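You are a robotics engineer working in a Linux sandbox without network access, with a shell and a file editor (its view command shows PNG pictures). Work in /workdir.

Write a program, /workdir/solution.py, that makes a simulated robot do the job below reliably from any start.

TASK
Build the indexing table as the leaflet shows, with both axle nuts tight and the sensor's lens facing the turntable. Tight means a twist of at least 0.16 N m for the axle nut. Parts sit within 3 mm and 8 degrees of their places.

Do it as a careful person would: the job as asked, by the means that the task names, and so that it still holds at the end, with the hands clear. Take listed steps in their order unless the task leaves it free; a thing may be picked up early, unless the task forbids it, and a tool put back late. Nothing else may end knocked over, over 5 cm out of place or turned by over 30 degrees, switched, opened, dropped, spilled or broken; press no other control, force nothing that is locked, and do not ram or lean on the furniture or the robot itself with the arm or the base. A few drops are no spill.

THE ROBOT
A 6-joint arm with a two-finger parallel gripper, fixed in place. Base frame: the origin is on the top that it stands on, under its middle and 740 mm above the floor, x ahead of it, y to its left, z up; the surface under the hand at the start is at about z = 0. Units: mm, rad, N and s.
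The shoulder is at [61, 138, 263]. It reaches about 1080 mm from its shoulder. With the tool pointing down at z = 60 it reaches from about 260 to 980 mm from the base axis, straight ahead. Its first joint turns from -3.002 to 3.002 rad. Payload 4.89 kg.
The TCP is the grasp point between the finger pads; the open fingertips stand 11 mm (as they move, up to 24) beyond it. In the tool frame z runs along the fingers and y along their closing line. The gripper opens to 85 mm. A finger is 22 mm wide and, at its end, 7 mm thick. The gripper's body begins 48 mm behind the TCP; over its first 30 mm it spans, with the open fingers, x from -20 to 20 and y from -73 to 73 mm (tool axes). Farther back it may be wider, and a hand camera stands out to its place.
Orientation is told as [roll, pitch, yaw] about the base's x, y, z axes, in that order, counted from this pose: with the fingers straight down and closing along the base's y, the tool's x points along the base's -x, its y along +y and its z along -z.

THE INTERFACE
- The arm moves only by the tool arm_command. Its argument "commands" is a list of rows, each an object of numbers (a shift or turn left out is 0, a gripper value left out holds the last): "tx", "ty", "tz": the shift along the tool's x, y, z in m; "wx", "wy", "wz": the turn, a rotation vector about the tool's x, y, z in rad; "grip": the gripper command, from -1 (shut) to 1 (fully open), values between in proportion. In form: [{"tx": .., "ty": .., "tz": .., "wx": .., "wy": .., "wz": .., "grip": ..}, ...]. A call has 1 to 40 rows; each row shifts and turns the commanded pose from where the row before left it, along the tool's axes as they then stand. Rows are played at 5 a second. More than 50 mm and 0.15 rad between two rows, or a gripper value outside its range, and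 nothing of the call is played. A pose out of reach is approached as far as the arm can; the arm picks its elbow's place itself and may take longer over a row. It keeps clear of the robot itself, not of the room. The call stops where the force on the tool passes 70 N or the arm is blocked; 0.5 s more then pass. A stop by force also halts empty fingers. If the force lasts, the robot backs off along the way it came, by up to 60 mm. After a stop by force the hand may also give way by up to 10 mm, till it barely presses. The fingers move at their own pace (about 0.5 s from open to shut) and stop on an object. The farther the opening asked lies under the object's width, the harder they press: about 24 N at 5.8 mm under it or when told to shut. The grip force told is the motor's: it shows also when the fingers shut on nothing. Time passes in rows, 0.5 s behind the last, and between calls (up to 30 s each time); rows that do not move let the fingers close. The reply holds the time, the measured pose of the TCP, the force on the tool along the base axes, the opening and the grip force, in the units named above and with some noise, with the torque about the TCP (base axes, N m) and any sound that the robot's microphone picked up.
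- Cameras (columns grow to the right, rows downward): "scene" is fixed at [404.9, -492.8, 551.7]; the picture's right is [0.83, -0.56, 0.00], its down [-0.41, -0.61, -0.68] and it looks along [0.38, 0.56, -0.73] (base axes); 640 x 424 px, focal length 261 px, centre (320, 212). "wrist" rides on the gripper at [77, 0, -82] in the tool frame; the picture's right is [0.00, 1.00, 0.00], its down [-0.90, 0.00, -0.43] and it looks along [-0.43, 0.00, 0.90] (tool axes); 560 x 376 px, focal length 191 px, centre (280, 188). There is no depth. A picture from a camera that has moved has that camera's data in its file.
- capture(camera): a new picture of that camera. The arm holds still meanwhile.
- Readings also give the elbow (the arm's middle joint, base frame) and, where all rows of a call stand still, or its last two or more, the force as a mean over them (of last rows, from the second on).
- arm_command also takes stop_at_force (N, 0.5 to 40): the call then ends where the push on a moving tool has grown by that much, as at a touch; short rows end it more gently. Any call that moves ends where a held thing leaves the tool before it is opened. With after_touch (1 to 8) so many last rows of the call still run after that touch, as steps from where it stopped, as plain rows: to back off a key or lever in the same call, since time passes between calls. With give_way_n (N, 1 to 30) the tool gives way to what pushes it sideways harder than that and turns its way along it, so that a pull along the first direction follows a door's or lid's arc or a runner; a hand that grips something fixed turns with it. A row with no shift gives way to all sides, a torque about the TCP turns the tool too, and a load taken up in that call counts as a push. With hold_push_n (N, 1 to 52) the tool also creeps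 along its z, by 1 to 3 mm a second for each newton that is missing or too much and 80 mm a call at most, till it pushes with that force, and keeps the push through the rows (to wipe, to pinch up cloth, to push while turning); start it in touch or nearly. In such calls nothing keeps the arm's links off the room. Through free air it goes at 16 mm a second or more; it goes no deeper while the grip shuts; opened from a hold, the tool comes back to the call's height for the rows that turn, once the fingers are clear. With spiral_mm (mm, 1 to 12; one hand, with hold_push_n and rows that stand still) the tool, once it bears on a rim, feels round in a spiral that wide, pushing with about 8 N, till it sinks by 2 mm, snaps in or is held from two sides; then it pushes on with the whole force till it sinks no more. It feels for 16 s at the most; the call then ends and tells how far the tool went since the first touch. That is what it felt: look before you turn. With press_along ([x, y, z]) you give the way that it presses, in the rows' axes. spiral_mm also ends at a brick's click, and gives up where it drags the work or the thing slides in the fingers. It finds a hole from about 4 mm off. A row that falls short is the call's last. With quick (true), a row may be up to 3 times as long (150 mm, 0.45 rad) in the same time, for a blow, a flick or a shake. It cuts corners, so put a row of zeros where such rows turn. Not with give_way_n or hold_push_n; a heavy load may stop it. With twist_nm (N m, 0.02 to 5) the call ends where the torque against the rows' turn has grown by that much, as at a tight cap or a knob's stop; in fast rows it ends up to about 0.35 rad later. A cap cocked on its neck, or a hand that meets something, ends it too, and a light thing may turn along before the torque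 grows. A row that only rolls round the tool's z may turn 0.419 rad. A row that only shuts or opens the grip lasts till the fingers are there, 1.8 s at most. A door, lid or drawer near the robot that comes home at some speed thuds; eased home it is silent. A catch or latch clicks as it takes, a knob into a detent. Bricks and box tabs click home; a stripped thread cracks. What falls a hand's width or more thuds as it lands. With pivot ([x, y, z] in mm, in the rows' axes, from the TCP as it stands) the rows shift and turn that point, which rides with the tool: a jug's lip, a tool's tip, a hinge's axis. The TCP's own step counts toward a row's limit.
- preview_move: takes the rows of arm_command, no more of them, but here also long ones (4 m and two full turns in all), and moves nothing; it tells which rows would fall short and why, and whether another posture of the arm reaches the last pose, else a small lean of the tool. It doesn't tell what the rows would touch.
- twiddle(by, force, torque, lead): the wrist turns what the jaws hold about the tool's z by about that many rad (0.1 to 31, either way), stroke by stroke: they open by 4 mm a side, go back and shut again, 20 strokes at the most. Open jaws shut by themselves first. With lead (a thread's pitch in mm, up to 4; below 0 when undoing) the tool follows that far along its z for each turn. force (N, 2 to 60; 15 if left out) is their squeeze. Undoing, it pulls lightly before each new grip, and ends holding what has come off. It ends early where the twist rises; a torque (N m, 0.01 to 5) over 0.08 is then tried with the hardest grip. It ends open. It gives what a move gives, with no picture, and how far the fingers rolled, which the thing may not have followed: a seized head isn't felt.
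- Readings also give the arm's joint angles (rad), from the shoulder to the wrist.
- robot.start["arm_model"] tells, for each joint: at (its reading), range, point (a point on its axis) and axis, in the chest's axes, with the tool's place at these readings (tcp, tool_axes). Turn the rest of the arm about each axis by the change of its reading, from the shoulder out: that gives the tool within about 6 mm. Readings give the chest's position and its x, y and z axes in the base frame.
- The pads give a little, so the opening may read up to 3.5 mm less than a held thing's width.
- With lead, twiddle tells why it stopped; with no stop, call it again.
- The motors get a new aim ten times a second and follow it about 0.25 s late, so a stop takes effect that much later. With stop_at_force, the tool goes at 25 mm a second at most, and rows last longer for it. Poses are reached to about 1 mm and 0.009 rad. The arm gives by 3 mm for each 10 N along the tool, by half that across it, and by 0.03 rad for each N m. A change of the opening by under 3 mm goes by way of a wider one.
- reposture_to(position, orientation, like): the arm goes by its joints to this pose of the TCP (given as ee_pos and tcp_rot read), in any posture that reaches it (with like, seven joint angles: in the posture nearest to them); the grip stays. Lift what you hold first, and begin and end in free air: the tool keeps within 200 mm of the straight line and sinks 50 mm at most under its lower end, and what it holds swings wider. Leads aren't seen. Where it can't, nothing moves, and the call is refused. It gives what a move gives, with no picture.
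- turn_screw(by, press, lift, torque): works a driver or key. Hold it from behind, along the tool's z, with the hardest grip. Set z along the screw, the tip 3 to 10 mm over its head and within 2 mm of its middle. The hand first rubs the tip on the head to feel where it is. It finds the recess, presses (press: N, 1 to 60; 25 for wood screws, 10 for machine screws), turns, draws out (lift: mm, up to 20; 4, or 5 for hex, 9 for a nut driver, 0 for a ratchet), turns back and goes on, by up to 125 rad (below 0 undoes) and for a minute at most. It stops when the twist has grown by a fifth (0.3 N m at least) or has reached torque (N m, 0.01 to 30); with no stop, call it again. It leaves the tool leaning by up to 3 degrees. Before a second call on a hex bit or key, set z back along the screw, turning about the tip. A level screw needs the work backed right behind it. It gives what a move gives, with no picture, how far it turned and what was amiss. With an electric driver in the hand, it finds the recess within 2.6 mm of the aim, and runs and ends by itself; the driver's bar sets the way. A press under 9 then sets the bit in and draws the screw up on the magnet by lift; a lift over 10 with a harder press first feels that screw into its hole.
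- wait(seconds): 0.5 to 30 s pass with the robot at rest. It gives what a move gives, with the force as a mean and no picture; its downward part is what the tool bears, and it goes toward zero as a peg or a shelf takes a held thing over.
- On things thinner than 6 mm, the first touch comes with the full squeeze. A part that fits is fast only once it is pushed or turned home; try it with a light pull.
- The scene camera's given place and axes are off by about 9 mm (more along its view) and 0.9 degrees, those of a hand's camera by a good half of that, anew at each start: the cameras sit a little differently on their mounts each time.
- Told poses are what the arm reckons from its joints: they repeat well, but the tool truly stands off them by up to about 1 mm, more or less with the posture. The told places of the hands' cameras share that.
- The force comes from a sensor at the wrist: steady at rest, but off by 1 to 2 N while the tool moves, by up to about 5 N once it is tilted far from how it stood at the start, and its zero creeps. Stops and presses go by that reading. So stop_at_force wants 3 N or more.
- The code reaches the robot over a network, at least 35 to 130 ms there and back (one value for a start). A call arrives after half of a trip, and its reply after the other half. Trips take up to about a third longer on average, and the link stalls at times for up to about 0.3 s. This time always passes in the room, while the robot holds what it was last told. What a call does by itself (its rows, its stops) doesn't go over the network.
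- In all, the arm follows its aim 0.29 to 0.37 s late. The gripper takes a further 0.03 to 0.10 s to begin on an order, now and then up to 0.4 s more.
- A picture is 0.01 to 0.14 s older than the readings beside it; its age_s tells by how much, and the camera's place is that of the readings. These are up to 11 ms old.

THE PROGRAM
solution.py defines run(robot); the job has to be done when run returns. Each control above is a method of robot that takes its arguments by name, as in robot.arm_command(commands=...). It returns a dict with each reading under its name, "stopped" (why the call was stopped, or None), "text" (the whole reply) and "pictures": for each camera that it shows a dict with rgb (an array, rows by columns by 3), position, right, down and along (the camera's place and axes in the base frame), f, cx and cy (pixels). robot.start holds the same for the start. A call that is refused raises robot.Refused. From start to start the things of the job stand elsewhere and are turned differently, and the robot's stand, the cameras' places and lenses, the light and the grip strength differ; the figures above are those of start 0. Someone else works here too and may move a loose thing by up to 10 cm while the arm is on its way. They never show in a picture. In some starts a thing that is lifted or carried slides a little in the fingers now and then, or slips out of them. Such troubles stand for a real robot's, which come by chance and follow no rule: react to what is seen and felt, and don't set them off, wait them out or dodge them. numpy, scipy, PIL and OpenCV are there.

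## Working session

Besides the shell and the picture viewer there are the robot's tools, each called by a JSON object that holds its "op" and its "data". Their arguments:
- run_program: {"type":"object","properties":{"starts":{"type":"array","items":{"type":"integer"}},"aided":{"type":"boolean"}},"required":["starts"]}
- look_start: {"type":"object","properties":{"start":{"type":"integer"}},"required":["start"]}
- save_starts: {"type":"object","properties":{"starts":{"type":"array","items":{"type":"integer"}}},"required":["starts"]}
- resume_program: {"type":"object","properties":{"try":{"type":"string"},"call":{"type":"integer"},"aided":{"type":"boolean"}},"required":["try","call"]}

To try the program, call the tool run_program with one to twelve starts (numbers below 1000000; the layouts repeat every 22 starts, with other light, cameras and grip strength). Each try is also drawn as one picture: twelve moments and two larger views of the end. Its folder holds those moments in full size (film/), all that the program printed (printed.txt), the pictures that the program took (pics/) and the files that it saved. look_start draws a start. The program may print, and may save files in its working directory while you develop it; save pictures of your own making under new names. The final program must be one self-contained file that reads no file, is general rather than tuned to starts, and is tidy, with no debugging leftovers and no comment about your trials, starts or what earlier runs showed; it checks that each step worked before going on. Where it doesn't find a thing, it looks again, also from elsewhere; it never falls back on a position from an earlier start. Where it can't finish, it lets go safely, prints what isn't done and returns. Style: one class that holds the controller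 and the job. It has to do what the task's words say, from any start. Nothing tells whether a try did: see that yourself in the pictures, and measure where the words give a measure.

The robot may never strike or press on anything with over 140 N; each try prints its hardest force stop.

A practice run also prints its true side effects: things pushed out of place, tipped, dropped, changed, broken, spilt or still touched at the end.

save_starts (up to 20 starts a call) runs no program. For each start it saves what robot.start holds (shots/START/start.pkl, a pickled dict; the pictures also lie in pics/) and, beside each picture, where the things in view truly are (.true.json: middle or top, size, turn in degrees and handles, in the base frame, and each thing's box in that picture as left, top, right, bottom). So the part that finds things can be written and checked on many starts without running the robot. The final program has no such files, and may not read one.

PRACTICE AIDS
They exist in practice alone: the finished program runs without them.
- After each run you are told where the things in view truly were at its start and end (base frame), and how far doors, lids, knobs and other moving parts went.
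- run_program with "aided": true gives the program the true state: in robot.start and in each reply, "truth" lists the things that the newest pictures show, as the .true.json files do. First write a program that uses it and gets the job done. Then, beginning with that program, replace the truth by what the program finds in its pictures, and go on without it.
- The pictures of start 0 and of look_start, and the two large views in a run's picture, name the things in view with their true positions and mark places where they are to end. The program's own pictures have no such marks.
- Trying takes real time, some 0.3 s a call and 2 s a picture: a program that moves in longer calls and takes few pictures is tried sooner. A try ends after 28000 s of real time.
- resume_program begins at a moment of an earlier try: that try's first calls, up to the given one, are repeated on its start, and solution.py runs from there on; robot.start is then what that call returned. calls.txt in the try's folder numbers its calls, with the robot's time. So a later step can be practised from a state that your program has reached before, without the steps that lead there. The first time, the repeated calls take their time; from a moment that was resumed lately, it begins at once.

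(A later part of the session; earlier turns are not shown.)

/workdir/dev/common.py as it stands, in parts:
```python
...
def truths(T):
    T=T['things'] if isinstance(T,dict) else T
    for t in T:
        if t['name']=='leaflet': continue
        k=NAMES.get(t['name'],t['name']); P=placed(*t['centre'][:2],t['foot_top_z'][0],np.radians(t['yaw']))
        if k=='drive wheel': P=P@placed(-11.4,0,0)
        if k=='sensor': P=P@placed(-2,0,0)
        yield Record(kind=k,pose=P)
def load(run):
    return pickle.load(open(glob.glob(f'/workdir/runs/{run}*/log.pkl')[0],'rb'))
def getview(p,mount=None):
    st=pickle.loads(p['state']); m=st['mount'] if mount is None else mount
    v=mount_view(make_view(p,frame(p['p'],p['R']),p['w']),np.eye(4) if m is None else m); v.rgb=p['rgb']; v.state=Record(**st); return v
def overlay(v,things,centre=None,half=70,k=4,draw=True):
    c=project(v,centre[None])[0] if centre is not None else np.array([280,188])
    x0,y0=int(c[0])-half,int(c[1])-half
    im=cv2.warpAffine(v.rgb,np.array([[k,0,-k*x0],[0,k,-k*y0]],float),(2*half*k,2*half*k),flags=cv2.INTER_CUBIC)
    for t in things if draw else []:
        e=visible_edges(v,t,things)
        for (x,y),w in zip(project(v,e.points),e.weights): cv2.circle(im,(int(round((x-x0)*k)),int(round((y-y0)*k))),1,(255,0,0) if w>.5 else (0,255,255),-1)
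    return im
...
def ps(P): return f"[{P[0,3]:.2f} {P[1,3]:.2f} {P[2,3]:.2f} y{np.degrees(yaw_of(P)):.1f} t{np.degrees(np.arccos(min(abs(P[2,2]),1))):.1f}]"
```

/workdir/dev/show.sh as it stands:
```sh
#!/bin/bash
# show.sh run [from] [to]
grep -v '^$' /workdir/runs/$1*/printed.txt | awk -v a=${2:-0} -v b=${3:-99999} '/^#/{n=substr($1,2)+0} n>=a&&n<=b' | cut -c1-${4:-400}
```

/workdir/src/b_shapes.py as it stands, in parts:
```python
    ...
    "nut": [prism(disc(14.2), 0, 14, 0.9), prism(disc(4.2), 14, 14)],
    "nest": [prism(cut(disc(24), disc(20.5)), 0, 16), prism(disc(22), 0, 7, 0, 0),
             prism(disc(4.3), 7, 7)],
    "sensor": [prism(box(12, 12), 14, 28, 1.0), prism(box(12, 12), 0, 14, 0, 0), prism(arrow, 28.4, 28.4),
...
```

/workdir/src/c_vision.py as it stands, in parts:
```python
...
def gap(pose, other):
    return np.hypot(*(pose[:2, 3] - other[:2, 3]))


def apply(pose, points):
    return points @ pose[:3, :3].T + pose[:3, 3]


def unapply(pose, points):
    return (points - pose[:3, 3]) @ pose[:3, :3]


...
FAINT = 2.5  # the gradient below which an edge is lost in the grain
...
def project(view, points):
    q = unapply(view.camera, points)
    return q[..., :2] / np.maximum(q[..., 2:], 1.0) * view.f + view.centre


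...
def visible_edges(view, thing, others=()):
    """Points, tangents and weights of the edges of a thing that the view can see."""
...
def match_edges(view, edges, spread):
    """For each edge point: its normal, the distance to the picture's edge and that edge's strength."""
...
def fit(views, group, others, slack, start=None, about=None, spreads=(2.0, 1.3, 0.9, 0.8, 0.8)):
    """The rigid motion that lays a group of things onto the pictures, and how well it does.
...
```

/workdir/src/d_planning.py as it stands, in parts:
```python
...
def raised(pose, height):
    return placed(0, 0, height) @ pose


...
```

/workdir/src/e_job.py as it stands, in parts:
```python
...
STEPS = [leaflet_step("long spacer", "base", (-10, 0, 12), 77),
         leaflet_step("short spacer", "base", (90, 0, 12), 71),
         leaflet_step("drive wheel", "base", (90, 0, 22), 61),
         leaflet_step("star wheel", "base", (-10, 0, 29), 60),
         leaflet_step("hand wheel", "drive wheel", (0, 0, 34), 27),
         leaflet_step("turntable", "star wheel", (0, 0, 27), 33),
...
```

```bash
cd /workdir; dev/show.sh 013_start1 258 268 260; cat > tmp/a.py <<'E'
exec(open('/workdir/dev/common.py').read())
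L=load('013_start1')
ims=[]
for i in (47,51):
    v=getview(L[i]); T=[t for t in truths(L[i]['truth'])]
    n=min((t for t in T if t.kind=='nest'),key=lambda t:gap(t.pose,v.tool)); print(L[i]['name'],ps(n.pose),ps(v.tool),ps(v.camera))
    n.pose=raised(n.pose,-1.2)
    ims+=[cv2.resize(v.rgb,(720,480)),overlay(v,[n],n.pose[:3,3],60,4)]
cv2.imwrite('/workdir/tmp/m.png',np.vstack([np.hstack(ims[:2]),np.hstack(ims[2:])])[:,:,::-1])
E
python tmp/a.py
```

```text
#258 t712 go<pick<fit_part n5  p[-42.8, 457.2, 45.9] r[-0.005, 0.0, 1.178] F[-0.3, -0.2, -0.1] M-0.02 w47.6 g40.7 
#259 t714 follow<travel<place n11  p[105.1, 519.6, 111.6] r[-0.005, -0.002, 1.431] F[0.4, 0.0, 0.5] M-0.01 w47.6 g40.4 
#260 PIC 50 look<place<fit_part
    FIT see_carried nest q0.61 n92 [105.22 519.46 87.87 y14.5 t0.1] d[ 0.36  0.2  -0.04] dy-0.0 TRUE [105.00 519.00 90.00 y27.0 t0.0] 0
    FIT see_built base q0.67 n367 [104.51 479.33 -1.18 y89.8 t0.0] d[-0.52 -0.31 -0.02] dy-0.1 TRUE [105.00 480.00 0.00 y90.0 t0.0] 0
    FIT see_built drive wheel q0.59 n7 [104.93 569.33 20.82 y89.7 t0.0] d[0.06 0.   0.  ] dy-0.1 TRUE [105.00 569.60 22.00 y90.0 t0.0] 0
    FIT see_built star wheel q0.00 n0 [104.47 469.33 27.82 y89.5 t0.0] d[0. 0. 0.] dy0.0 TRUE [105.00 470.00 29.00 y180.0 t0.0] 0
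    FIT see_built hand wheel q0.00 n0 [104.87 569.33 54.82 y-0.1 t0.0] d[0. 0. 0.] dy0.0 TRUE [105.00 570.00 56.00 y0.0 t0.0] 0
    FIT see_built turntable q0.65 n233 [104.35 469.38 54.82 y-1.1 t0.0] d[-0.12  0.05 -0.  ] dy-0.6 TRUE [104.00 470.00 56.00 y89.0 t0.0] 0
#261 t716 go<place<fit_part n6 {'stop_at_force': 7.0} p[105.0, 518.9, 95.8] r[-0.003, -0.002, 1.422] F[0.9, -0.6, -0.1] M-0.01 w47.6 g40.4 
#262 t719 go<push_home<place n9 {'stop_at_force': 7.0} p[104.8, 518.9, 83.3] r[-0.003, 0.0, 1.422] F[0.0, 2.6, 5.1] M-0.02 w47.6 g40.9 
#263 t720 grip<release<place n2  p[104.8, 518.8, 83.4] r[-0.003, 0.0, 1.422] F[0.0, 0.9, 0.9] M-0.02 w57.5 g0.0 
#264 t722 follow<release<place n4  p[104.7, 518.7, 127.1] r[-0.003, 0.0, 1.422] F[0.6, -0.5, 0.0] M-0.02 w57.5 g0.1 
#265 t724 follow<travel<look_from n5  p[165.0, 517.0, 134.9] r[-0.003, -0.002, 1.422] F[0.5, -0.4, -0.1] M-0.01 w57.5 g0.1 
#266 PIC 51 look<look_from<see_on_peg
    FIT see_built base q0.74 n399 [104.62 478.56 -1.15 y89.9 t0.0] d[ 0.1  -0.77  0.03] dy0.1 TRUE [105.00 480.00 0.00 y90.0 t0.0] 0
    FIT see_built drive wheel q0.85 n39 [104.98 568.76 20.85 y90.0 t0.0] d[ 0.17  0.2  -0.  ] dy0.1 TRUE [105.00 569.60 22.00 y90.0 t0.0] 0
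    FIT see_built star wheel q0.00 n0 [104.60 468.56 27.85 y89.6 t0.0] d[0. 0. 0.] dy0.0 TRUE [105.00 469.00 29.00 y180.0 t0.0] 0
    FIT see_built hand wheel q0.39 n8 [104.79 568.58 54.85 y-0.0 t0.0] d[-0.02  0.02 -0.  ] dy-0.0 TRUE [105.00 570.00 56.00 y0.0 t0.0] 0
    FIT see_built turntable q0.81 n236 [104.48 468.59 54.85 y-1.3 t0.0] d[-0.12  0.03 -0.  ] dy-0.3 TRUE [105.00 469.00 56.00 y90.0 t0.0] 0
Trying again: the nest is not on its peg.
#267 t728 follow<travel<pick n15  p[319.6, 599.1, 125.1] r[0.003, -0.182, -0.002] F[1.2, -0.2, 1.4] M-0.01 w57.5 g0.0 
#268 t729 grip<pick<fit_part n2  p[319.6, 599.1, 125.1] r[0.003, -0.182, 0.0] F[1.2, -0.2, 2.2] M-0.01 w64.9 g0.1 
look<look_from<see_on_peg [154.00 469.00 62.00 y80.0 t0.0] [214.70 468.20 134.80 y-150.6 t0.3] [143.43 428.44 226.54 y119.7 t26.2]
look<look_from<see_on_peg [155.00 468.00 62.00 y80.0 t0.0] [165.00 517.00 134.90 y-98.5 t0.2] [151.28 436.16 226.85 y171.8 t26.1]
```

View /workdir/tmp/m.png

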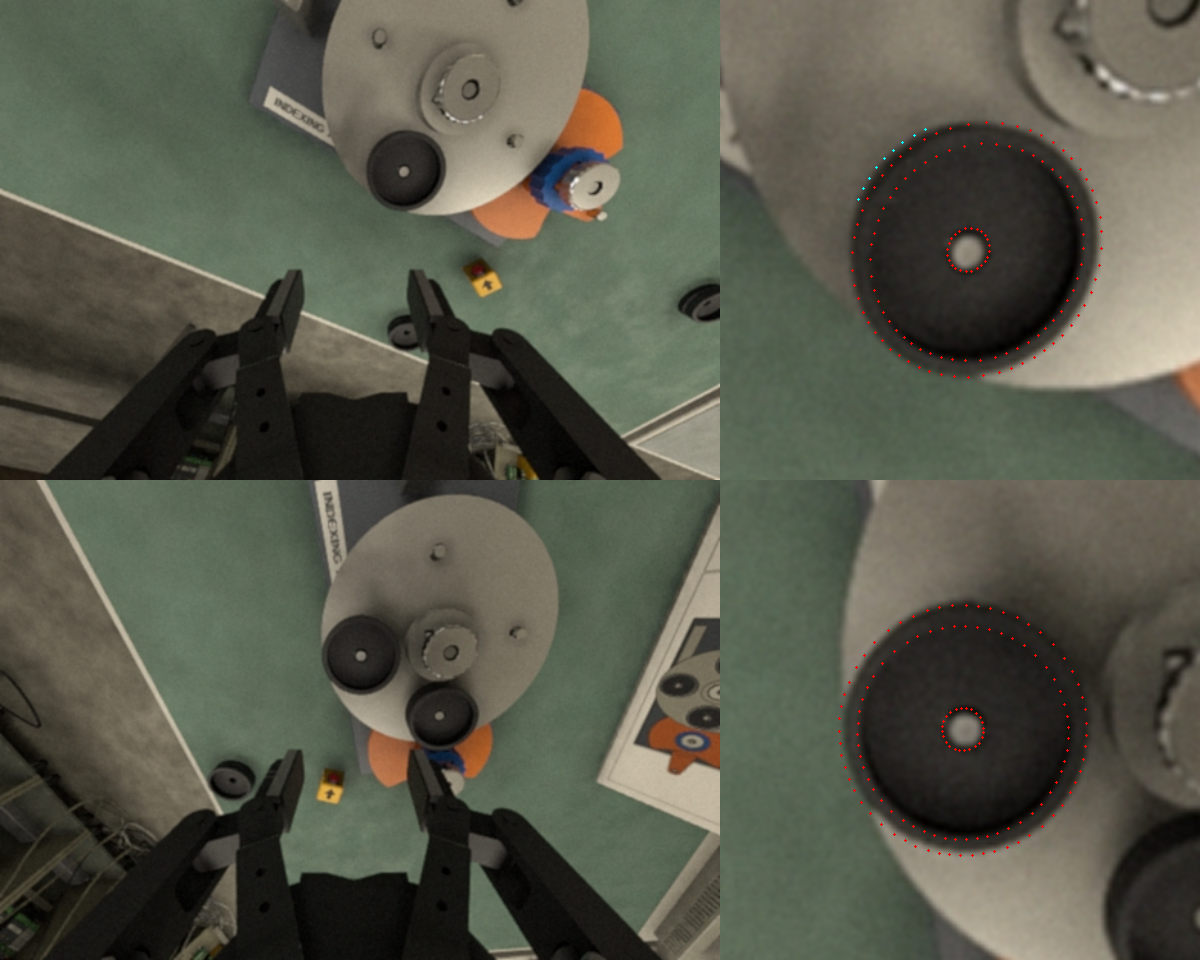

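```bash
cd /workdir; cat > tmp/a.py <<'E'
exec(open('/workdir/dev/common.py').read())
for run in ('013_start1','013_start2','013_start3','013_start4'):
  L=load(run)
  for mode in ('see_on_peg','pick','place'):
    acc={}
    for i,p in enumerate(L):
        if mode not in p['name']: continue
        v=getview(p); T=[t for t in truths(p['truth'])]
        N=[t for t in T if t.kind=='nest' and gap(t.pose,v.tool)<65]
        if not N or len([b for b in v.state.built if b.kind=='nut'])<2: continue
        n=min(N,key=lambda t:gap(t.pose,v.tool)); n.pose=raised(n.pose,v.state.built[0].pose[2,3])
        oth=[b for b in v.state.built if gap(b.pose,n.pose)>5]
        f=fit([v],[n],oth,(9,9,0,0,0,0)); n.pose=f.pose
        e=visible_edges(v,n,oth); nrm,miss,st=match_edges(v,e,1.0)
        loc=unapply(n.pose,e.points); r=np.hypot(loc[:,0],loc[:,1])
        out=(project(v,apply(n.pose,loc*np.c_[1+1/r,1+1/r,r*0+1]))-project(v,e.points)); k=(out*nrm).sum(1)
        for rr,z,m,s,kk in zip(r.round(1),loc[:,2].round(),miss,st,k): acc.setdefault((rr,z),[]).append((m/kk,s,abs(m)<.7 and s>FAINT))
    print(run,mode,' | '.join(f"r{k[0]} z{k[1]:.0f}: d{np.median(np.array(a)[np.array(a)[:,1]>2,0]):.2f} s{np.median(np.array(a)[:,1]):.1f} ok{np.mean(np.array(a)[:,2]):.2f}" for k,a in sorted(acc.items()) if k[1]>0))
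E
python tmp/a.py
```

```text
013_start1 see_on_peg r4.3 z7: d-0.72 s46.1 ok0.27 | r20.5 z16: d0.14 s9.7 ok0.86 | r24.0 z16: d-0.14 s28.8 ok0.88
013_start1 pick r4.3 z7: d-0.24 s17.3 ok1.00 | r20.5 z16: d-0.08 s13.8 ok0.77 | r24.0 z16: d-0.47 s10.7 ok0.52
013_start1 place r4.3 z7: d-0.12 s21.6 ok0.69 | r20.5 z16: d0.06 s3.4 ok0.40 | r24.0 z16: d-0.54 s12.9 ok0.32
013_start2 see_on_peg r4.3 z7: d0.03 s31.7 ok0.61 | r20.5 z16: d0.13 s29.3 ok0.96 | r24.0 z16: d-0.15 s62.3 ok0.76
013_start2 pick r4.3 z7: d0.02 s46.9 ok1.00 | r20.5 z16: d0.10 s37.9 ok0.91 | r24.0 z16: d-0.23 s30.1 ok0.71
013_start2 place r4.3 z7: d0.16 s44.0 ok0.71 | r20.5 z16: d0.19 s47.4 ok0.75 | r24.0 z16: d-0.49 s28.7 ok0.47
013_start3 see_on_peg r4.3 z7: d-1.19 s32.0 ok0.24 | r20.5 z16: d-0.10 s6.5 ok0.65 | r24.0 z16: d-0.20 s23.6 ok0.70
013_start3 pick r4.3 z7: d-0.32 s15.9 ok0.96 | r20.5 z16: d-0.01 s13.2 ok0.69 | r24.0 z16: d-0.52 s11.2 ok0.51
013_start3 place r4.3 z7: d0.09 s15.8 ok0.66 | r20.5 z16: d0.02 s4.9 ok0.49 | r24.0 z16: d-0.71 s8.4 ok0.17
013_start4 see_on_peg r4.3 z7: d-0.88 s23.6 ok0.35 | r20.5 z16: d-0.00 s10.9 ok0.90 | r24.0 z16: d-0.31 s26.5 ok0.71
013_start4 pick r4.3 z7: d-0.11 s17.8 ok1.00 | r20.5 z16: d-0.02 s15.2 ok0.83 | r24.0 z16: d-0.43 s12.0 ok0.64
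013_start4 place r4.3 z7: d0.06 s22.7 ok0.75 | r20.5 z16: d0.01 s10.3 ok0.70 | r24.0 z16: d-0.60 s17.2 ok0.31
```

```bash
cd /workdir; sed -i 's/prism(cut(disc(24), disc(20.5)), 0, 16)/prism(cut(disc(23.55), disc(20.55)), 0, 16)/; s/prism(disc(4.3), 7, 7)\]/prism(disc(4.1), 7, 7, 0, 0.6)]/' src/b_shapes.py
cat > tmp/a.py <<'E'
exec(open('/workdir/dev/common.py').read())
acc={};Q={}
for run in ('013_start1','013_start2','013_start3','013_start4'):
  L=load(run)
  for i,p in enumerate(L):
        mode=[m for m in ('see_on_peg','pick','place') if m in p['name']]
        if not mode: continue
        mode=mode[0]
        v=getview(p); T=[t for t in truths(p['truth'])]
        if len(v.state.built)>len(STEPS): continue
        kind=STEPS[len(v.state.built)-1].kind
        N=[t for t in T if t.kind==kind and gap(t.pose,v.tool)<75]
        if not N: continue
        n=min(N,key=lambda t:gap(t.pose,v.tool)); n.pose=raised(n.pose,v.state.built[0].pose[2,3])
        oth=[b for b in v.state.built if not(b.kind==kind and gap(b.pose,n.pose)<5)]
        f=fit([v],[n],oth,(9,9,0,0,0,.1)); n.pose=f.pose
        Q.setdefault((kind,mode),[]).append(round(f.quality,2))
        e=visible_edges(v,n,oth); nrm,miss,st=match_edges(v,e,1.0)
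        loc=unapply(n.pose,e.points); r=np.hypot(loc[:,0],loc[:,1])
        no=np.cross(e.tangents,[0,0,1])
        k=((project(v,e.points+no)-project(v,e.points))*nrm).sum(1)
        inner=((no@n.pose[:3,:3])*loc).sum(1)<0
        for rr,z,m,s,kk,w in zip(inner,loc[:,2].round(),miss,st,k,e.weights):
            if w>.25: acc.setdefault((kind,mode),{}).setdefault((z,rr),[]).append((m/kk,s,abs(m)<.7 and s>FAINT))
for km in sorted(acc):
    print(km,'qmin',min(Q[km]),'med',np.median(Q[km]).round(2),' | '.join(f"z{k[0]:.0f}{'i' if k[1] else 'o'}: d{np.median(np.array(a)[np.array(a)[:,1]>2,0]):.2f} s{np.median(np.array(a)[:,1]):.0f} ok{np.mean(np.array(a)[:,2]):.2f}" for k,a in sorted(acc[km].items())))
E
python tmp/a.py
```

```text
('drive wheel', 'pick') qmin 0.74 med 0.86 z6o: d-0.14 s62 ok0.86 | z16o: d0.03 s70 ok0.92 | z47o: d-0.09 s51 ok0.70
('drive wheel', 'place') qmin 0.5 med 0.78 z6o: d-0.03 s54 ok0.89 | z16o: d0.08 s56 ok0.73 | z47o: d-0.02 s38 ok0.66
('drive wheel', 'see_on_peg') qmin 0.78 med 0.8 z6o: d0.08 s58 ok0.82 | z16o: d0.10 s66 ok0.89 | z47o: d-0.09 s24 ok0.57
('hand wheel', 'pick') qmin 0.87 med 0.94 z14o: d0.05 s42 ok0.99 | z14i: d0.11 s53 ok0.98
('hand wheel', 'place') qmin 0.83 med 0.9 z14o: d-0.07 s27 ok0.94 | z14i: d-0.02 s47 ok0.95
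('hand wheel', 'see_on_peg') qmin 0.69 med 0.74 z14o: d0.01 s72 ok0.85 | z14i: d0.22 s79 ok0.70
('long spacer', 'pick') qmin 0.69 med 0.89 z17o: d-0.25 s69 ok0.89 | z17i: d0.07 s83 ok0.94
('long spacer', 'place') qmin 0.66 med 0.84 z17o: d-0.21 s59 ok0.88 | z17i: d-0.13 s74 ok0.82
('long spacer', 'see_on_peg') qmin 0.84 med 0.91 z17o: d-0.02 s37 ok1.00 | z17i: d-0.03 s36 ok0.93
('nest', 'pick') qmin 0.62 med 0.78 z7o: d0.05 s20 ok1.00 | z16o: d-0.07 s13 ok0.79 | z16i: d0.06 s17 ok0.80
('nest', 'place') qmin 0.21 med 0.64 z7o: d0.26 s22 ok0.77 | z16o: d-0.17 s15 ok0.69 | z16i: d-0.03 s6 ok0.55
('nest', 'see_on_peg') qmin 0.62 med 0.71 z7o: d-0.99 s36 ok0.11 | z16o: d0.09 s27 ok0.80 | z16i: d0.02 s11 ok0.86
('nut', 'pick') qmin 0.57 med 0.9 z14o: d-0.04 s105 ok0.94
('nut', 'place') qmin 0.55 med 0.86 z14o: d0.01 s87 ok0.90
('nut', 'see_on_peg') qmin 0.44 med 0.72 z14o: d0.04 s46 ok0.80
('sensor', 'pick') qmin 0.7 med 0.79 z28o: d0.04 s69 ok0.86 | z28i: d-0.06 s39 ok0.75
('sensor', 'place') qmin 0.78 med 0.84 z28o: d0.06 s41 ok0.94 | z28i: d0.03 s53 ok1.00
('sensor', 'see_on_peg') qmin 0.75 med 0.88 z28o: d0.08 s78 ok0.97 | z28i: d0.03 s68 ok0.82
('short spacer', 'pick') qmin 0.58 med 0.9 z10o: d-0.23 s41 ok0.87 | z10i: d0.02 s45 ok0.94
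('short spacer', 'place') qmin 0.57 med 0.64 z10o: d-0.29 s30 ok0.69 | z10i: d-0.23 s25 ok0.69
('short spacer', 'see_on_peg') qmin 0.72 med 0.83 z10o: d0.04 s27 ok0.88 | z10i: d-0.15 s16 ok0.84
('star wheel', 'pick') qmin 0.66 med 0.86 z8o: d0.24 s84 ok0.94 | z8i: d-0.32 s92 ok0.82 | z46o: d-0.13 s50 ok0.78
('star wheel', 'place') qmin 0.66 med 0.7 z8o: d0.12 s50 ok0.81 | z8i: d-0.57 s55 ok0.28 | z46o: d-0.04 s49 ok0.84
('star wheel', 'see_on_peg') qmin 0.83 med 0.85 z8o: d0.28 s79 ok0.85 | z8i: d-0.29 s89 ok0.98 | z46o: d0.24 s33 ok0.59
('turntable', 'pick') qmin 0.8 med 0.87 z6o: d0.06 s52 ok1.00 | z13o: d-0.21 s15 ok0.45 | z13i: d-1.13 s25 ok0.43 | z20o: d0.02 s17 ok0.77 | z20i: d0.14 s52 ok0.97
('turntable', 'place') qmin 0.76 med 0.8 z6o: d0.03 s36 ok0.96 | z13o: d-0.22 s11 ok0.37 | z13i: d-0.27 s5 ok0.25 | z20o: d0.04 s10 ok0.71 | z20i: d-0.05 s31 ok0.81
('turntable', 'see_on_peg') qmin 0.82 med 0.84 z6o: d-0.01 s38 ok0.98 | z13o: d0.09 s10 ok0.47 | z13i: d0.33 s12 ok0.52 | z20o: d-0.01 s21 ok1.00 | z20i: d-0.31 s31 ok0.55
```

```bash
cd /workdir; dev/show.sh 013_start2 214 242 330 | grep -v 'FIT see_built'
```

```text
#214 t552 follow<travel<tighten n5  p[204.4, 570.1, 132.0] r[0.004, 0.002, 1.325] F[-0.4, -0.4, 0.0] M0.02 w38.9 g0.1 
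#215 t554 go<tighten<<lambda> n9 {'stop_at_force': 7.0} p[204.7, 570.2, 106.6] r[0.003, 0.002, 1.323] F[-0.4, 0.0, 0.3] M0.02 w38.9 g0.0 
#216 t556 go<tighten<<lambda> n3  p[204.7, 570.2, 106.7] r[0.003, 0.002, 1.323] F[-0.4, 0.2, 0.3] M0.02 w38.9 g0.0 
#217 t557 go<settle<tighten n3  p[204.7, 570.3, 106.7] r[0.003, 0.002, 1.323] F[-0.3, 0.1, 0.0] M0.02 w38.9 g0.1 
#218 t559 go<settle<tighten n3  p[205.7, 569.5, 106.6] r[0.003, 0.002, 1.323] F[-0.4, -0.2, -0.3] M0.03 w38.9 g0.1 
#219 t560 go<settle<tighten n3  p[204.7, 570.5, 106.4] r[0.003, 0.002, 1.323] F[0.0, 0.2, 0.0] M0.01 w38.9 g0.1 
#220 t561 go<settle<tighten n3  p[206.0, 569.6, 106.5] r[0.003, 0.002, 1.323] F[-0.3, 0.0, 0.1] M0.02 w38.9 g0.2 
#221 t626 tighten<<lambda><persist n0 {'by': 18, 'force': 20, 'torque': 0.13, 'lead': 1.25} p[204.3, 570.1, 104.0] r[0.014, -0.014, -0.968] F[-0.2, 0.0, 0.2] M0.0 w44.0 g0.0 
    TEXT mean force: [-0.24, -0.02, 0.21] | moment: [-0.01, -0.03, 0.0] | fingers rolled: 17.994 | strokes: 7
#222 t627 go<tighten<<lambda> n3  p[204.3, 570.1, 104.1] r[0.014, -0.014, -0.968] F[-0.3, 0.1, 0.4] M0.0 w44.0 g0.0 
#223 t628 go<settle<tighten n3  p[204.3, 570.1, 104.1] r[0.014, -0.014, -0.968] F[-0.4, 0.0, 0.3] M0.0 w44.0 g0.1 
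#224 t630 go<settle<tighten n3  p[205.5, 570.2, 104.1] r[0.014, -0.014, -0.968] F[-0.8, 0.0, 0.1] M0.0 w44.0 g0.1 
#225 t691 tighten<<lambda><persist n0 {'by': 18, 'force': 20, 'torque': 0.13, 'lead': 1.25} p[204.9, 569.7, 100.3] r[0.0, -0.002, -1.485] F[-0.5, 0.0, 0.0] M0.0 w44.0 g0.2 
    TEXT mean force: [-0.52, -0.02, -0.16] | moment: [-0.02, -0.09, 0.0] | fingers rolled: 16.232 | strokes: 6
#226 t692 go<tighten<<lambda> n3  p[204.9, 569.7, 100.3] r[0.0, -0.002, -1.485] F[-0.5, 0.3, -0.1] M0.0 w44.0 g0.0 
#227 t726 tighten<<lambda><persist n0 {'by': 18, 'force': 20, 'torque': 0.13, 'lead': 1.25} p[204.8, 569.6, 100.3] r[-0.005, -0.005, 1.585] F[-0.5, -0.2, -0.1] M-0.01 w43.7 g0.1 the twist at the wrist rose to the torque asked for
    TEXT mean force: [-0.43, 0.0, 0.05] | moment: [0.02, -0.07, -0.01] | fingers rolled: 3.159 | strokes: 4 | stopped: the twist at the wrist rose to the torque asked for
#228 t728 follow<tighten<<lambda> n4  p[204.8, 569.8, 96.9] r[0.002, -0.003, 1.32] F[-0.6, 0.1, 0.0] M-0.01 w43.7 g0.1 
#229 t729 twist<tighten<<lambda> n0  p[204.8, 569.8, 96.9] r[0.002, -0.003, 1.32] F[-0.4, -0.1, 0.0] M0.0 w43.7 g0.1 
#230 t731 grip<twist<tighten n2  p[204.8, 569.8, 97.1] r[0.002, -0.003, 1.32] F[-0.5, 0.0, 0.5] M0.0 w28.8 g27.9 
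#231 t732 twist<tighten<<lambda> n3  p[204.8, 569.8, 97.1] r[0.002, -0.003, 1.248] F[-0.2, -0.1, 0.8] M0.13 w28.8 g27.4 
#232 t733 twist<tighten<<lambda> n3  p[204.8, 569.9, 97.1] r[0.002, -0.004, 1.177] F[-0.6, 0.4, -0.2] M0.17 w28.8 g27.1 
#233 t735 twist<tighten<<lambda> n3  p[204.8, 569.9, 97.1] r[0.0, -0.003, 1.099] F[-0.4, 0.5, -0.2] M0.18 w28.8 g26.7 
#234 t736 twist<tighten<<lambda> n3  p[204.8, 569.9, 97.0] r[0.0, -0.004, 1.026] F[-0.3, 0.2, 0.5] M0.11 w28.8 g26.3 
#235 t737 twist<tighten<<lambda> n3  p[204.8, 569.9, 97.0] r[0.0, -0.004, 0.955] F[-0.1, 0.3, 0.2] M0.16 w28.8 g26.8 
#236 t739 twist<tighten<<lambda> n3  p[204.8, 569.9, 97.0] r[0.0, -0.004, 0.876] F[-0.3, 0.4, 0.4] M0.23 w28.8 g27.2 
#237 t740 twist<tighten<<lambda> n3  p[204.8, 569.9, 97.0] r[0.0, -0.004, 0.803] F[-0.7, 0.3, 0.5] M0.18 w28.8 g26.5 
#238 t742 twist<tighten<<lambda> n3  p[204.8, 569.9, 97.0] r[0.0, -0.003, 0.731] F[-1.0, -0.1, 0.3] M0.18 w28.8 g27.4 
#239 t743 grip<twist<tighten n2  p[204.8, 569.9, 97.0] r[0.0, -0.004, 0.719] F[-0.9, 0.4, 0.1] M0.0 w42.8 g0.0 
#240 t744 follow<tighten<<lambda> n4  p[204.8, 570.1, 142.5] r[0.0, -0.004, 0.719] F[-0.5, 0.1, 0.1] M-0.01 w42.8 g0.0 
#241 t746 follow<travel<look_from n4  p[262.9, 554.2, 142.4] r[0.0, -0.004, 0.719] F[-0.9, 0.1, 0.4] M0.0 w42.8 g0.1 
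#242 PIC 46 look<look_from<see_on_peg
    PEG nut h-0.01 [205.05 570.26 69.92 y90.1 t0.0] TRUE [205.00 570.00 71.00 y166.0 t0.0] 0
TORQUE 0.18 -0.007831375763548618
```

```bash
cd /workdir; dev/show.sh 013_start3 153 178 330 | grep -v 'FIT see_built'; ls runs/013_start2; head -c 1500 runs/013_start2/calls.txt | tail -5
```

```text
#153 t295 follow<travel<tighten n10  p[192.6, 478.8, 139.1] r[-0.005, -0.002, 1.297] F[0.0, 0.2, 0.0] M0.0 w38.8 g0.1 
#154 t298 go<tighten<<lambda> n9 {'stop_at_force': 7.0} p[192.7, 479.0, 114.1] r[-0.005, -0.002, 1.297] F[0.3, 0.4, 0.6] M0.01 w38.8 g0.2 
#155 t299 go<tighten<<lambda> n3  p[192.7, 479.0, 114.1] r[-0.005, -0.002, 1.297] F[-0.2, 0.2, 0.4] M0.02 w38.8 g0.0 
#156 t363 tighten<<lambda><persist n0 {'by': 18, 'force': 20, 'torque': 0.13, 'lead': 1.25} p[192.2, 479.3, 110.0] r[0.009, -0.011, -0.993] F[-0.5, 0.2, 0.2] M-0.01 w44.0 g0.1 
    TEXT mean force: [-0.35, 0.01, 0.07] | moment: [-0.01, -0.06, -0.01] | fingers rolled: 17.994 | strokes: 7
#157 t365 go<tighten<<lambda> n3  p[192.2, 479.3, 110.0] r[0.009, -0.011, -0.993] F[-0.4, 0.2, -0.1] M-0.02 w44.0 g0.0 
#158 t366 go<settle<tighten n3  p[193.1, 479.0, 110.2] r[0.009, -0.011, -0.993] F[-0.5, 0.3, 0.2] M-0.01 w44.0 g0.1 
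#159 t430 tighten<<lambda><persist n0 {'by': 18, 'force': 20, 'torque': 0.13, 'lead': 1.25} p[192.3, 479.6, 107.7] r[0.007, -0.003, -1.68] F[0.0, 0.0, -0.3] M0.01 w44.0 g0.0 
    TEXT mean force: [0.2, 0.18, -0.22] | moment: [0.01, 0.0, 0.01] | fingers rolled: 16.406 | strokes: 6
#160 t431 go<tighten<<lambda> n3  p[192.3, 479.6, 107.7] r[0.007, -0.003, -1.68] F[0.1, -0.4, -0.2] M0.01 w44.0 g0.0 
#161 t432 go<settle<tighten n3  p[192.9, 479.5, 107.7] r[0.007, -0.003, -1.68] F[0.0, -0.3, -0.3] M0.02 w44.0 g0.0 
#162 t457 tighten<<lambda><persist n0 {'by': 18, 'force': 20, 'torque': 0.13, 'lead': 1.25} p[191.6, 479.4, 106.9] r[-0.004, -0.011, -0.557] F[-0.1, 0.4, 0.1] M0.01 w43.7 g0.1 the twist at the wrist rose to the torque asked for
    TEXT mean force: [-0.11, 0.26, 0.06] | moment: [-0.05, -0.01, 0.01] | fingers rolled: 2.217 | strokes: 3 | stopped: the twist at the wrist rose to the torque asked for
#163 t461 follow<tighten<<lambda> n16  p[193.5, 479.0, 104.5] r[0.002, -0.005, 1.3] F[-0.5, 0.1, 0.0] M0.0 w43.7 g0.0 
#164 t462 go<settle<tighten n3  p[192.6, 479.3, 104.3] r[0.002, -0.005, 1.3] F[-0.1, 0.0, 0.1] M0.0 w43.7 g0.3 
#165 t463 twist<tighten<<lambda> n0  p[192.6, 479.3, 104.3] r[0.002, -0.005, 1.3] F[-0.3, 0.0, 0.3] M0.0 w43.7 g0.0 
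#166 t465 grip<twist<tighten n2  p[192.3, 479.4, 104.5] r[0.004, -0.005, 1.3] F[-1.7, 0.9, 0.9] M0.01 w28.8 g35.7 
#167 t466 twist<tighten<<lambda> n3  p[192.3, 479.4, 104.4] r[0.002, -0.004, 1.234] F[-3.3, 1.5, 0.4] M0.25 w28.8 g36.0 
#168 t467 twist<tighten<<lambda> n3  p[192.2, 479.2, 104.4] r[0.002, -0.003, 1.162] F[-0.4, -0.4, 0.4] M0.27 w28.8 g35.4 
#169 t469 twist<tighten<<lambda> n3  p[192.4, 479.5, 104.4] r[0.004, -0.001, 1.086] F[-2.9, 1.5, -0.5] M0.31 w28.8 g35.7 
#170 t470 twist<tighten<<lambda> n3  p[192.4, 479.5, 104.4] r[0.002, -0.002, 1.014] F[0.1, 0.0, 0.3] M0.3 w28.8 g36.2 
#171 t471 twist<tighten<<lambda> n3  p[192.4, 479.4, 104.3] r[0.002, -0.002, 0.937] F[-0.2, 0.4, 0.3] M0.26 w28.8 g35.7 
#172 t473 twist<tighten<<lambda> n3  p[192.4, 479.4, 104.3] r[0.001, -0.002, 0.861] F[0.2, 0.3, 0.1] M0.23 w28.8 g36.3 
#173 t474 twist<tighten<<lambda> n3  p[192.4, 479.4, 104.3] r[0.002, -0.002, 0.785] F[0.0, 0.1, 0.9] M0.32 w28.8 g36.0 
#174 t475 twist<tighten<<lambda> n3  p[192.4, 479.3, 104.3] r[0.002, 0.0, 0.712] F[-0.2, -0.2, 0.1] M0.34 w28.8 g36.0 
#175 t477 grip<twist<tighten n2  p[192.4, 479.3, 104.3] r[0.002, 0.0, 0.703] F[-0.2, 0.2, 0.1] M0.0 w42.5 g0.0 
#176 t478 follow<tighten<<lambda> n4  p[192.5, 479.6, 149.1] r[0.002, -0.001, 0.703] F[-0.2, 0.2, -0.3] M0.0 w42.5 g0.0 
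#177 t480 follow<travel<look_from n4  p[249.8, 460.3, 149.1] r[0.002, 0.0, 0.703] F[-0.8, 0.1, -0.1] M0.0 w42.5 g0.1 
#178 PIC 38 look<look_from<see_on_peg
    PEG nut h-0.25 [192.58 479.22 76.06 y90.5 t0.0] TRUE [192.00 479.00 77.00 y-21.0 t0.0] 0
TORQUE 0.32 -0.2507935432646299
calls.txt
film
film.png
log.pkl
pics
printed.txt
solution.py
68 139.1 s arm_command
69 139.2 s capture
70 141.9 s arm_command
71 143.1 s arm_command
72 143.2 s ca
```

```bash
cd /workdir; for r in 005 006 007 009 010 011; do echo == $r; grep -h -i 'nut.*TRUE\|TORQUE\|TRUE.*nut' runs/${r}*/printed.txt | grep -v twiddle | cut -c1-200 | tail -12; done
```

```text
== 005
== 006
== 007
== 009
== 010
#270 t526 place<build<run n0 {'by': 31, 'force': 20, 'torque': 0.3, 'lead': 1.25} p[485.9, 72.5, 100.4] r[-0.007, -0.007, -2.812] F[0.3, 0.9, 0.2] w43.5 
#271 t563 place<build<run n0 {'by': 31, 'force': 20, 'torque': 0.3, 'lead': 1.25} p[484.9, 73.7, 99.6] r[0.0, 0.01, -0.831] F[0.5, 0.6, 0.4] w43.5 the twist at the wrist rose to the torque asked for
    TEXT mean force: [0.36, 0.32, 0.74] | moment: [-0.08, 0.07, -0.01] | fingers rolled: 3.613 | strokes: 4 | stopped: the twist at the wrist rose to the torque asked for
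    FIT place nut q0.74 n48 [485.91 72.09 74.57 y0.5 t0.0] d[ 0.24 -1.01  0.  ] dy0.0 TRUE [485.00 74.00 77.00 y-100.0 t0.0] 0
    FIT pick nut q0.91 n48 [641.42 -152.63 -1.14 y0.0 t0.0] d[ 0.18 -0.46 -0.  ] dy0.0 TRUE [641.00 -152.00 0.00 y38.0 t0.0] 0
    FIT pick nut q0.93 n98 [641.34 -152.50 -0.81 y0.0 t0.0] d[-0.08  0.13  0.32] dy0.0 TRUE [641.00 -152.00 0.00 y38.0 t0.0] 0
    FIT see_held nut q0.89 n42 [585.40 72.08 93.99 y15.2 t0.3] d[-0.09 -0.21  0.  ] dy0.0 TRUE [585.00 73.00 95.00 y53.0 t0.0] 1
#295 t658 place<build<run n0 {'by': 31, 'force': 20, 'torque': 0.3, 'lead': 1.25} p[584.9, 74.9, 101.4] r[0.005, -0.012, -2.731] F[0.4, 0.8, 0.5] w42.9 
#296 t719 place<build<run n0 {'by': 31, 'force': 20, 'torque': 0.3, 'lead': 1.25} p[585.3, 74.8, 98.7] r[-0.016, -0.01, -2.732] F[0.4, 0.3, 0.4] w43.5 
#297 t767 place<build<run n0 {'by': 31, 'force': 20, 'torque': 0.3, 'lead': 1.25} p[584.9, 74.9, 97.6] r[0.005, 0.012, -0.391] F[0.0, 0.7, 0.8] w42.9 the twist at the wrist rose to the torque asked fo
    TEXT mean force: [0.16, 0.5, 0.91] | moment: [-0.09, 0.0, -0.03] | fingers rolled: 6.772 | strokes: 5 | stopped: the twist at the wrist rose to the torque asked for
    FIT place nut q0.75 n49 [586.27 74.42 68.79 y16.4 t0.0] d[ 0.45 -0.04 -0.  ] dy0.0 TRUE [585.00 75.00 71.00 y-92.0 t0.0] 0
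== 011
#24 t593 DEVMAIN<run<<module> n30 {'twist_nm': 0.22} p[484.7, 73.7, 100.1] r[-0.002, 0.014, -0.913] F[0.3, 0.7, 0.5] w28.8 stopped in row 4: the torque grew by the amount asked; the commanded pose is 
    TEXT moment: [-0.07, 0.05, -0.15] | joints allow a turn about the tool's z of: [2.269, -3.665] | stopped in row 4: the torque grew by the amount asked; the commanded pose is now the measured one
#28 t621 DEVMAIN<run<<module> n0 {'by': 2, 'force': 20, 'torque': 0.4, 'lead': 1.25} p[484.8, 73.0, 100.1] r[-0.007, 0.014, -1.847] F[0.1, 0.6, 0.5] w44.1 
#30 t646 DEVMAIN<run<<module> n0 {'by': 2, 'force': 20, 'torque': 0.55, 'lead': 1.25} p[484.7, 73.4, 100.0] r[-0.004, 0.019, -1.719] F[0.4, 0.5, 0.3] w44.1 
#32 t662 DEVMAIN<run<<module> n0 {'by': 2, 'force': 20, 'torque': 0.8, 'lead': 1.25} p[484.6, 73.2, 100.1] r[-0.019, 0.008, -2.656] F[0.0, 0.0, 0.7] w42.9 
#34 t685 DEVMAIN<run<<module> n0 {'by': 2, 'force': 20, 'torque': 1.5, 'lead': 1.25} p[484.5, 73.3, 100.0] r[-0.014, 0.01, -2.544] F[0.0, 0.4, 0.2] w44.1 
```

```bash
cd /workdir; cat > tmp/a.py <<'E'
exec(open('/workdir/dev/common.py').read())
for run in ('010_start0','011_start0','013_start2'):
    L=load(run); last=None
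    for i,p in enumerate(L):
        s=[ps(t.pose) for t in truths(p['truth']) if t.kind=='nut' and t.pose[2,3]>60]
        if s!=last: print(run,i,p.get('name'),s)
        last=s
print([t for t in (L[-1]['truth']['things'] if isinstance(L[-1]['truth'],dict) else L[-1]['truth']) if 'nut' in t['name']]); print(type(L[-1]['truth']), L[-1]['truth'].keys() if isinstance(L[-1]['truth'],dict) else '')
E
python tmp/a.py; grep -v '^$' runs/011*/printed.txt | grep -v 'FIT' | cut -c1-170 | head -60
```

```text
010_start0 0 look<overview<survey []
010_start0 42 look<place<build ['[486.00 74.00 102.00 y-104.0 t0.0]']
010_start0 43 look<place<build ['[486.00 74.00 93.00 y-104.0 t0.0]']
010_start0 44 look<place<build ['[485.00 74.00 77.00 y-100.0 t0.0]']
010_start0 47 look<place<build ['[585.00 73.00 95.00 y53.0 t0.0]', '[485.00 74.00 77.00 y-100.0 t0.0]']
010_start0 48 look<place<build ['[585.00 75.00 88.00 y54.0 t0.0]', '[485.00 74.00 77.00 y-100.0 t0.0]']
010_start0 49 look<place<build ['[585.00 75.00 71.00 y-92.0 t0.0]', '[485.00 74.00 77.00 y-100.0 t0.0]']
013_start2 0 look<overview<survey []
013_start2 39 look<place<fit_part ['[205.00 470.00 109.00 y-35.0 t0.0]']
013_start2 40 look<look_from<see_on_peg ['[205.00 470.00 85.00 y-32.0 t0.0]']
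013_start2 41 look<look_from<see_on_peg ['[205.00 470.00 77.00 y-24.0 t0.0]']
013_start2 44 look<place<fit_part ['[205.00 470.00 77.00 y-24.0 t0.0]', '[206.00 570.00 104.00 y157.0 t0.0]']
013_start2 45 look<look_from<see_on_peg ['[205.00 470.00 77.00 y-24.0 t0.0]', '[205.00 570.00 79.00 y157.0 t0.0]']
013_start2 46 look<look_from<see_on_peg ['[205.00 470.00 77.00 y-24.0 t0.0]', '[205.00 570.00 71.00 y166.0 t0.0]']
[{'name': 'axle nut', 'centre': [205.0, 470.0, 84.0], 'size': [29.0, 29.0, 14.0], 'yaw': -24.0, 'tilt': 0, 'foot_top_z': [77.0, 91.0]}, {'name': 'axle nut', 'centre': [205.0, 570.0, 78.0], 'size': [29.0, 29.0, 14.0], 'yaw': 166.0, 'tilt': 0, 'foot_top_z': [71.0, 85.0]}]
<class 'list'> 
#1 t564 M<DEVMAIN<run n0  p[484.8, 73.5, 99.8] r[0.0, 0.011, -0.831] F[0.3, 0.4, 0.7] w43.5 
   M open [-0.05, 0.03, -0.01] [0.0, 0.011, -0.831] 0.0 [-0.148, 0.246, 0.0, 2.337, 2.576, 1.564, 0.682]
#2 t566 grip<DEVMAIN<run n3  p[484.8, 73.5, 100.0] r[0.0, 0.011, -0.831] F[0.6, 0.1, 0.8] w28.5 
#3 t567 M<DEVMAIN<run n0  p[484.8, 73.5, 100.0] r[0.0, 0.011, -0.831] F[0.3, 0.4, 0.8] w28.5 
   M shut [-0.07, 0.03, -0.01] [0.0, 0.011, -0.831] 24.1 [-0.148, 0.246, 0.0, 2.337, 2.574, 1.566, 0.682]
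#4 t568 DEVMAIN<run<<module> n1  p[484.8, 73.5, 100.0] r[0.0, 0.011, -0.832] F[0.2, 0.1, 0.9] w28.5 
#5 t570 M<DEVMAIN<run n0  p[484.8, 73.6, 100.0] r[-0.002, 0.011, -0.832] F[0.7, 0.3, 0.7] w28.5 
   M 0 [-0.08, 0.11, 0.18] [-0.002, 0.011, -0.832] 23.5 [-0.148, 0.246, 0.0, 2.337, 2.574, 1.566, 0.686]
#6 t571 DEVMAIN<run<<module> n1  p[484.8, 73.6, 100.0] r[-0.001, 0.011, -0.845] F[0.3, 0.2, 0.8] w28.8 
#7 t572 M<DEVMAIN<run n0  p[484.8, 73.6, 100.0] r[-0.001, 0.011, -0.845] F[0.5, 0.0, 0.7] w28.8 
   M 1 [-0.01, 0.1, 0.21] [-0.001, 0.011, -0.845] 24.3 [-0.147, 0.246, 0.0, 2.335, 2.573, 1.566, 0.698]
#8 t573 DEVMAIN<run<<module> n1  p[484.8, 73.6, 100.0] r[-0.003, 0.011, -0.845] F[0.0, 0.1, 0.6] w28.8 
#9 t574 M<DEVMAIN<run n0  p[484.8, 73.6, 100.0] r[-0.003, 0.011, -0.845] F[0.4, 0.6, 0.8] w28.8 
   M 2 [-0.1, 0.07, 0.17] [-0.003, 0.011, -0.845] 23.6 [-0.147, 0.246, 0.0, 2.335, 2.571, 1.567, 0.698]
#10 t575 DEVMAIN<run<<module> n1  p[484.8, 73.6, 100.0] r[-0.004, 0.011, -0.855] F[-0.1, 0.3, 0.7] w28.8 
#11 t577 M<DEVMAIN<run n0  p[484.8, 73.6, 100.0] r[-0.004, 0.011, -0.855] F[0.3, 0.6, 0.5] w28.8 
   M 3 [-0.09, 0.07, 0.21] [-0.004, 0.011, -0.855] 23.9 [-0.147, 0.248, 0.0, 2.335, 2.571, 1.567, 0.709]
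#12 t578 DEVMAIN<run<<module> n1  p[484.8, 73.6, 100.0] r[-0.005, 0.011, -0.865] F[0.5, 0.5, 0.6] w28.8 
#13 t579 M<DEVMAIN<run n0  p[484.8, 73.6, 100.0] r[-0.005, 0.012, -0.867] F[0.4, 0.3, 0.8] w28.8 
   M 4 [-0.08, 0.06, 0.21] [-0.005, 0.012, -0.867] 24.0 [-0.147, 0.248, 0.0, 2.334, 2.569, 1.567, 0.721]
#14 t580 DEVMAIN<run<<module> n1  p[484.8, 73.6, 100.0] r[-0.005, 0.012, -0.867] F[0.4, 0.4, 0.8] w28.8 
#15 t581 M<DEVMAIN<run n0  p[484.8, 73.7, 100.0] r[-0.005, 0.012, -0.867] F[0.5, 0.3, 1.0] w28.8 
   M 5 [-0.07, 0.07, 0.13] [-0.005, 0.012, -0.867] 24.1 [-0.147, 0.248, 0.0, 2.334, 2.567, 1.567, 0.723]
#16 t582 DEVMAIN<run<<module> n1  p[484.7, 73.7, 99.9] r[0.0, 0.014, -0.878] F[0.8, 0.5, 0.7] w28.8 
#17 t584 M<DEVMAIN<run n0  p[484.7, 73.7, 99.9] r[-0.002, 0.014, -0.88] F[0.0, 0.8, 0.8] w28.8 
   M 6 [-0.13, 0.11, 0.15] [-0.002, 0.014, -0.88] 24.2 [-0.15, 0.246, 0.0, 2.335, 2.571, 1.562, 0.73]
#18 t584 DEVMAIN<run<<module> n1  p[484.7, 73.7, 99.9] r[-0.002, 0.014, -0.89] F[0.2, 0.5, 0.5] w28.8 
#19 t586 M<DEVMAIN<run n0  p[484.7, 73.7, 99.9] r[-0.002, 0.014, -0.89] F[0.3, 0.5, 1.0] w28.8 
   M 7 [-0.09, 0.06, 0.21] [-0.002, 0.014, -0.89] 23.6 [-0.148, 0.246, 0.0, 2.335, 2.571, 1.562, 0.742]
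#20 t587 grip<DEVMAIN<run n3  p[484.7, 73.7, 99.9] r[-0.002, 0.014, -0.899] F[0.6, 0.6, 0.6] w43.5 
#21 t589 M<DEVMAIN<run n0  p[484.7, 73.7, 99.9] r[-0.002, 0.014, -0.899] F[0.5, 0.4, 0.5] w43.5 
   M open [-0.07, 0.09, -0.02] [-0.002, 0.014, -0.899] 0.1 [-0.148, 0.246, 0.0, 2.335, 2.571, 1.562, 0.75]
#22 t590 grip<DEVMAIN<run n3  p[484.7, 73.7, 100.1] r[-0.002, 0.014, -0.899] F[0.1, 0.3, 1.1] w28.8 
#23 t592 M<DEVMAIN<run n0  p[484.7, 73.7, 100.1] r[-0.002, 0.014, -0.899] F[0.5, 0.7, 1.1] w28.8 
   M shut [-0.13, 0.11, -0.03] [-0.002, 0.014, -0.899] 23.9 [-0.148, 0.246, 0.0, 2.335, 2.569, 1.562, 0.75]
#24 t593 DEVMAIN<run<<module> n30 {'twist_nm': 0.22} p[484.7, 73.7, 100.1] r[-0.002, 0.014, -0.913] F[0.3, 0.7, 0.5] w28.8 stopped in row 4: the torque grew by the amount
    TEXT moment: [-0.07, 0.05, -0.15] | joints allow a turn about the tool's z of: [2.269, -3.665] | stopped in row 4: the torque grew by the amount asked; the commanded 
#25 t594 M<DEVMAIN<run n0  p[484.7, 73.7, 100.1] r[-0.002, 0.014, -0.913] F[0.0, 0.3, 0.3] w28.8 
   M tw [-0.03, -0.02, -0.15] [-0.002, 0.014, -0.913] 23.9 [-0.148, 0.246, 0.0, 2.335, 2.569, 1.562, 0.763]
#26 t596 grip<DEVMAIN<run n3  p[484.7, 73.7, 100.1] r[-0.002, 0.014, -0.904] F[0.6, 0.1, 0.5] w44.1 
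#27 t597 M<DEVMAIN<run n0  p[484.7, 73.7, 100.1] r[-0.002, 0.014, -0.904] F[0.4, 0.2, 0.4] w44.1 
   M open [-0.03, 0.03, -0.03] [-0.002, 0.014, -0.904] 0.0 [-0.148, 0.246, 0.0, 2.335, 2.569, 1.562, 0.754]
#28 t621 DEVMAIN<run<<module> n0 {'by': 2, 'force': 20, 'torque': 0.4, 'lead': 1.25} p[484.8, 73.0, 100.1] r[-0.007, 0.014, -1.847] F[0.1, 0.6, 0.5] w44.1 
    TEXT mean force: [-0.07, 0.57, 0.64] | moment: [-0.07, 0.02, -0.03] | fingers rolled: 2.007 | strokes: 4
#29 t622 M<DEVMAIN<run n0  p[484.8, 73.0, 100.1] r[-0.007, 0.014, -1.847] F[-0.5, 0.5, 0.7] w44.1 
   M 0.4 [-0.06, -0.06, -0.02] [-0.007, 0.014, -1.847] 0.1 [-0.155, 0.244, 0.0, 2.34, 2.578, 1.555, 1.691]
#30 t646 DEVMAIN<run<<module> n0 {'by': 2, 'force': 20, 'torque': 0.55, 'lead': 1.25} p[484.7, 73.4, 100.0] r[-0.004, 0.019, -1.719] F[0.4, 0.5, 0.3] w44.1 
    TEXT mean force: [0.37, 0.68, 0.4] | moment: [-0.08, 0.04, -0.04] | fingers rolled: 2.007 | strokes: 3
#31 t647 M<DEVMAIN<run n0  p[484.7, 73.4, 100.0] r[-0.004, 0.019, -1.719] F[0.7, 0.7, 0.4] w44.1 
   M 0.55 [-0.13, 0.09, -0.03] [-0.004, 0.019, -1.719] 0.2 [-0.157, 0.243, 0.0, 2.344, 2.583, 1.552, 1.564]
#32 t662 DEVMAIN<run<<module> n0 {'by': 2, 'force': 20, 'torque': 0.8, 'lead': 1.25} p[484.6, 73.2, 100.1] r[-0.019, 0.008, -2.656] F[0.0, 0.0, 0.7] w42.9 
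    TEXT mean force: [-0.37, 0.57, 0.55] | moment: [0.02, -0.02, -0.03] | fingers rolled: 2.007 | strokes: 2
#33 t664 M<DEVMAIN<run n0  p[484.6, 73.2, 100.1] r[-0.019, 0.008, -2.656] F[-0.2, 0.4, 0.7] w42.9 
   M 0.8 [-0.03, -0.03, -0.02] [-0.019, 0.008, -2.656] 0.1 [-0.157, 0.243, 0.0, 2.342, 2.58, 1.55, 2.499]
#34 t685 DEVMAIN<run<<module> n0 {'by': 2, 'force': 20, 'torque': 1.5, 'lead': 1.25} p[484.5, 73.3, 100.0] r[-0.014, 0.01, -2.544] F[0.0, 0.4, 0.2] w44.1 
    TEXT mean force: [0.07, 0.38, 0.37] | moment: [-0.06, -0.01, -0.03] | fingers rolled: 2.007 | strokes: 2
#35 t687 M<DEVMAIN<run n0  p[484.5, 73.2, 100.0] r[-0.014, 0.01, -2.544] F[0.2, 0.6, 0.1] w44.1 
   M 1.5 [-0.07, 0.02, -0.02] [-0.014, 0.01, -2.544] 0.0 [-0.155, 0.243, 0.0, 2.344, 2.585, 1.553, 2.389]
#36 t688 go<DEVMAIN<run n2  p[484.7, 73.0, 150.8] r[-0.012, 0.012, -2.545] F[0.0, 0.6, -0.4] w44.1 
#37 t689 rest<DEVMAIN<run n0  p[484.6, 73.0, 150.4] r[-0.014, 0.011, -2.545] F[0.0, 0.4, 0.1] w44.1 
```

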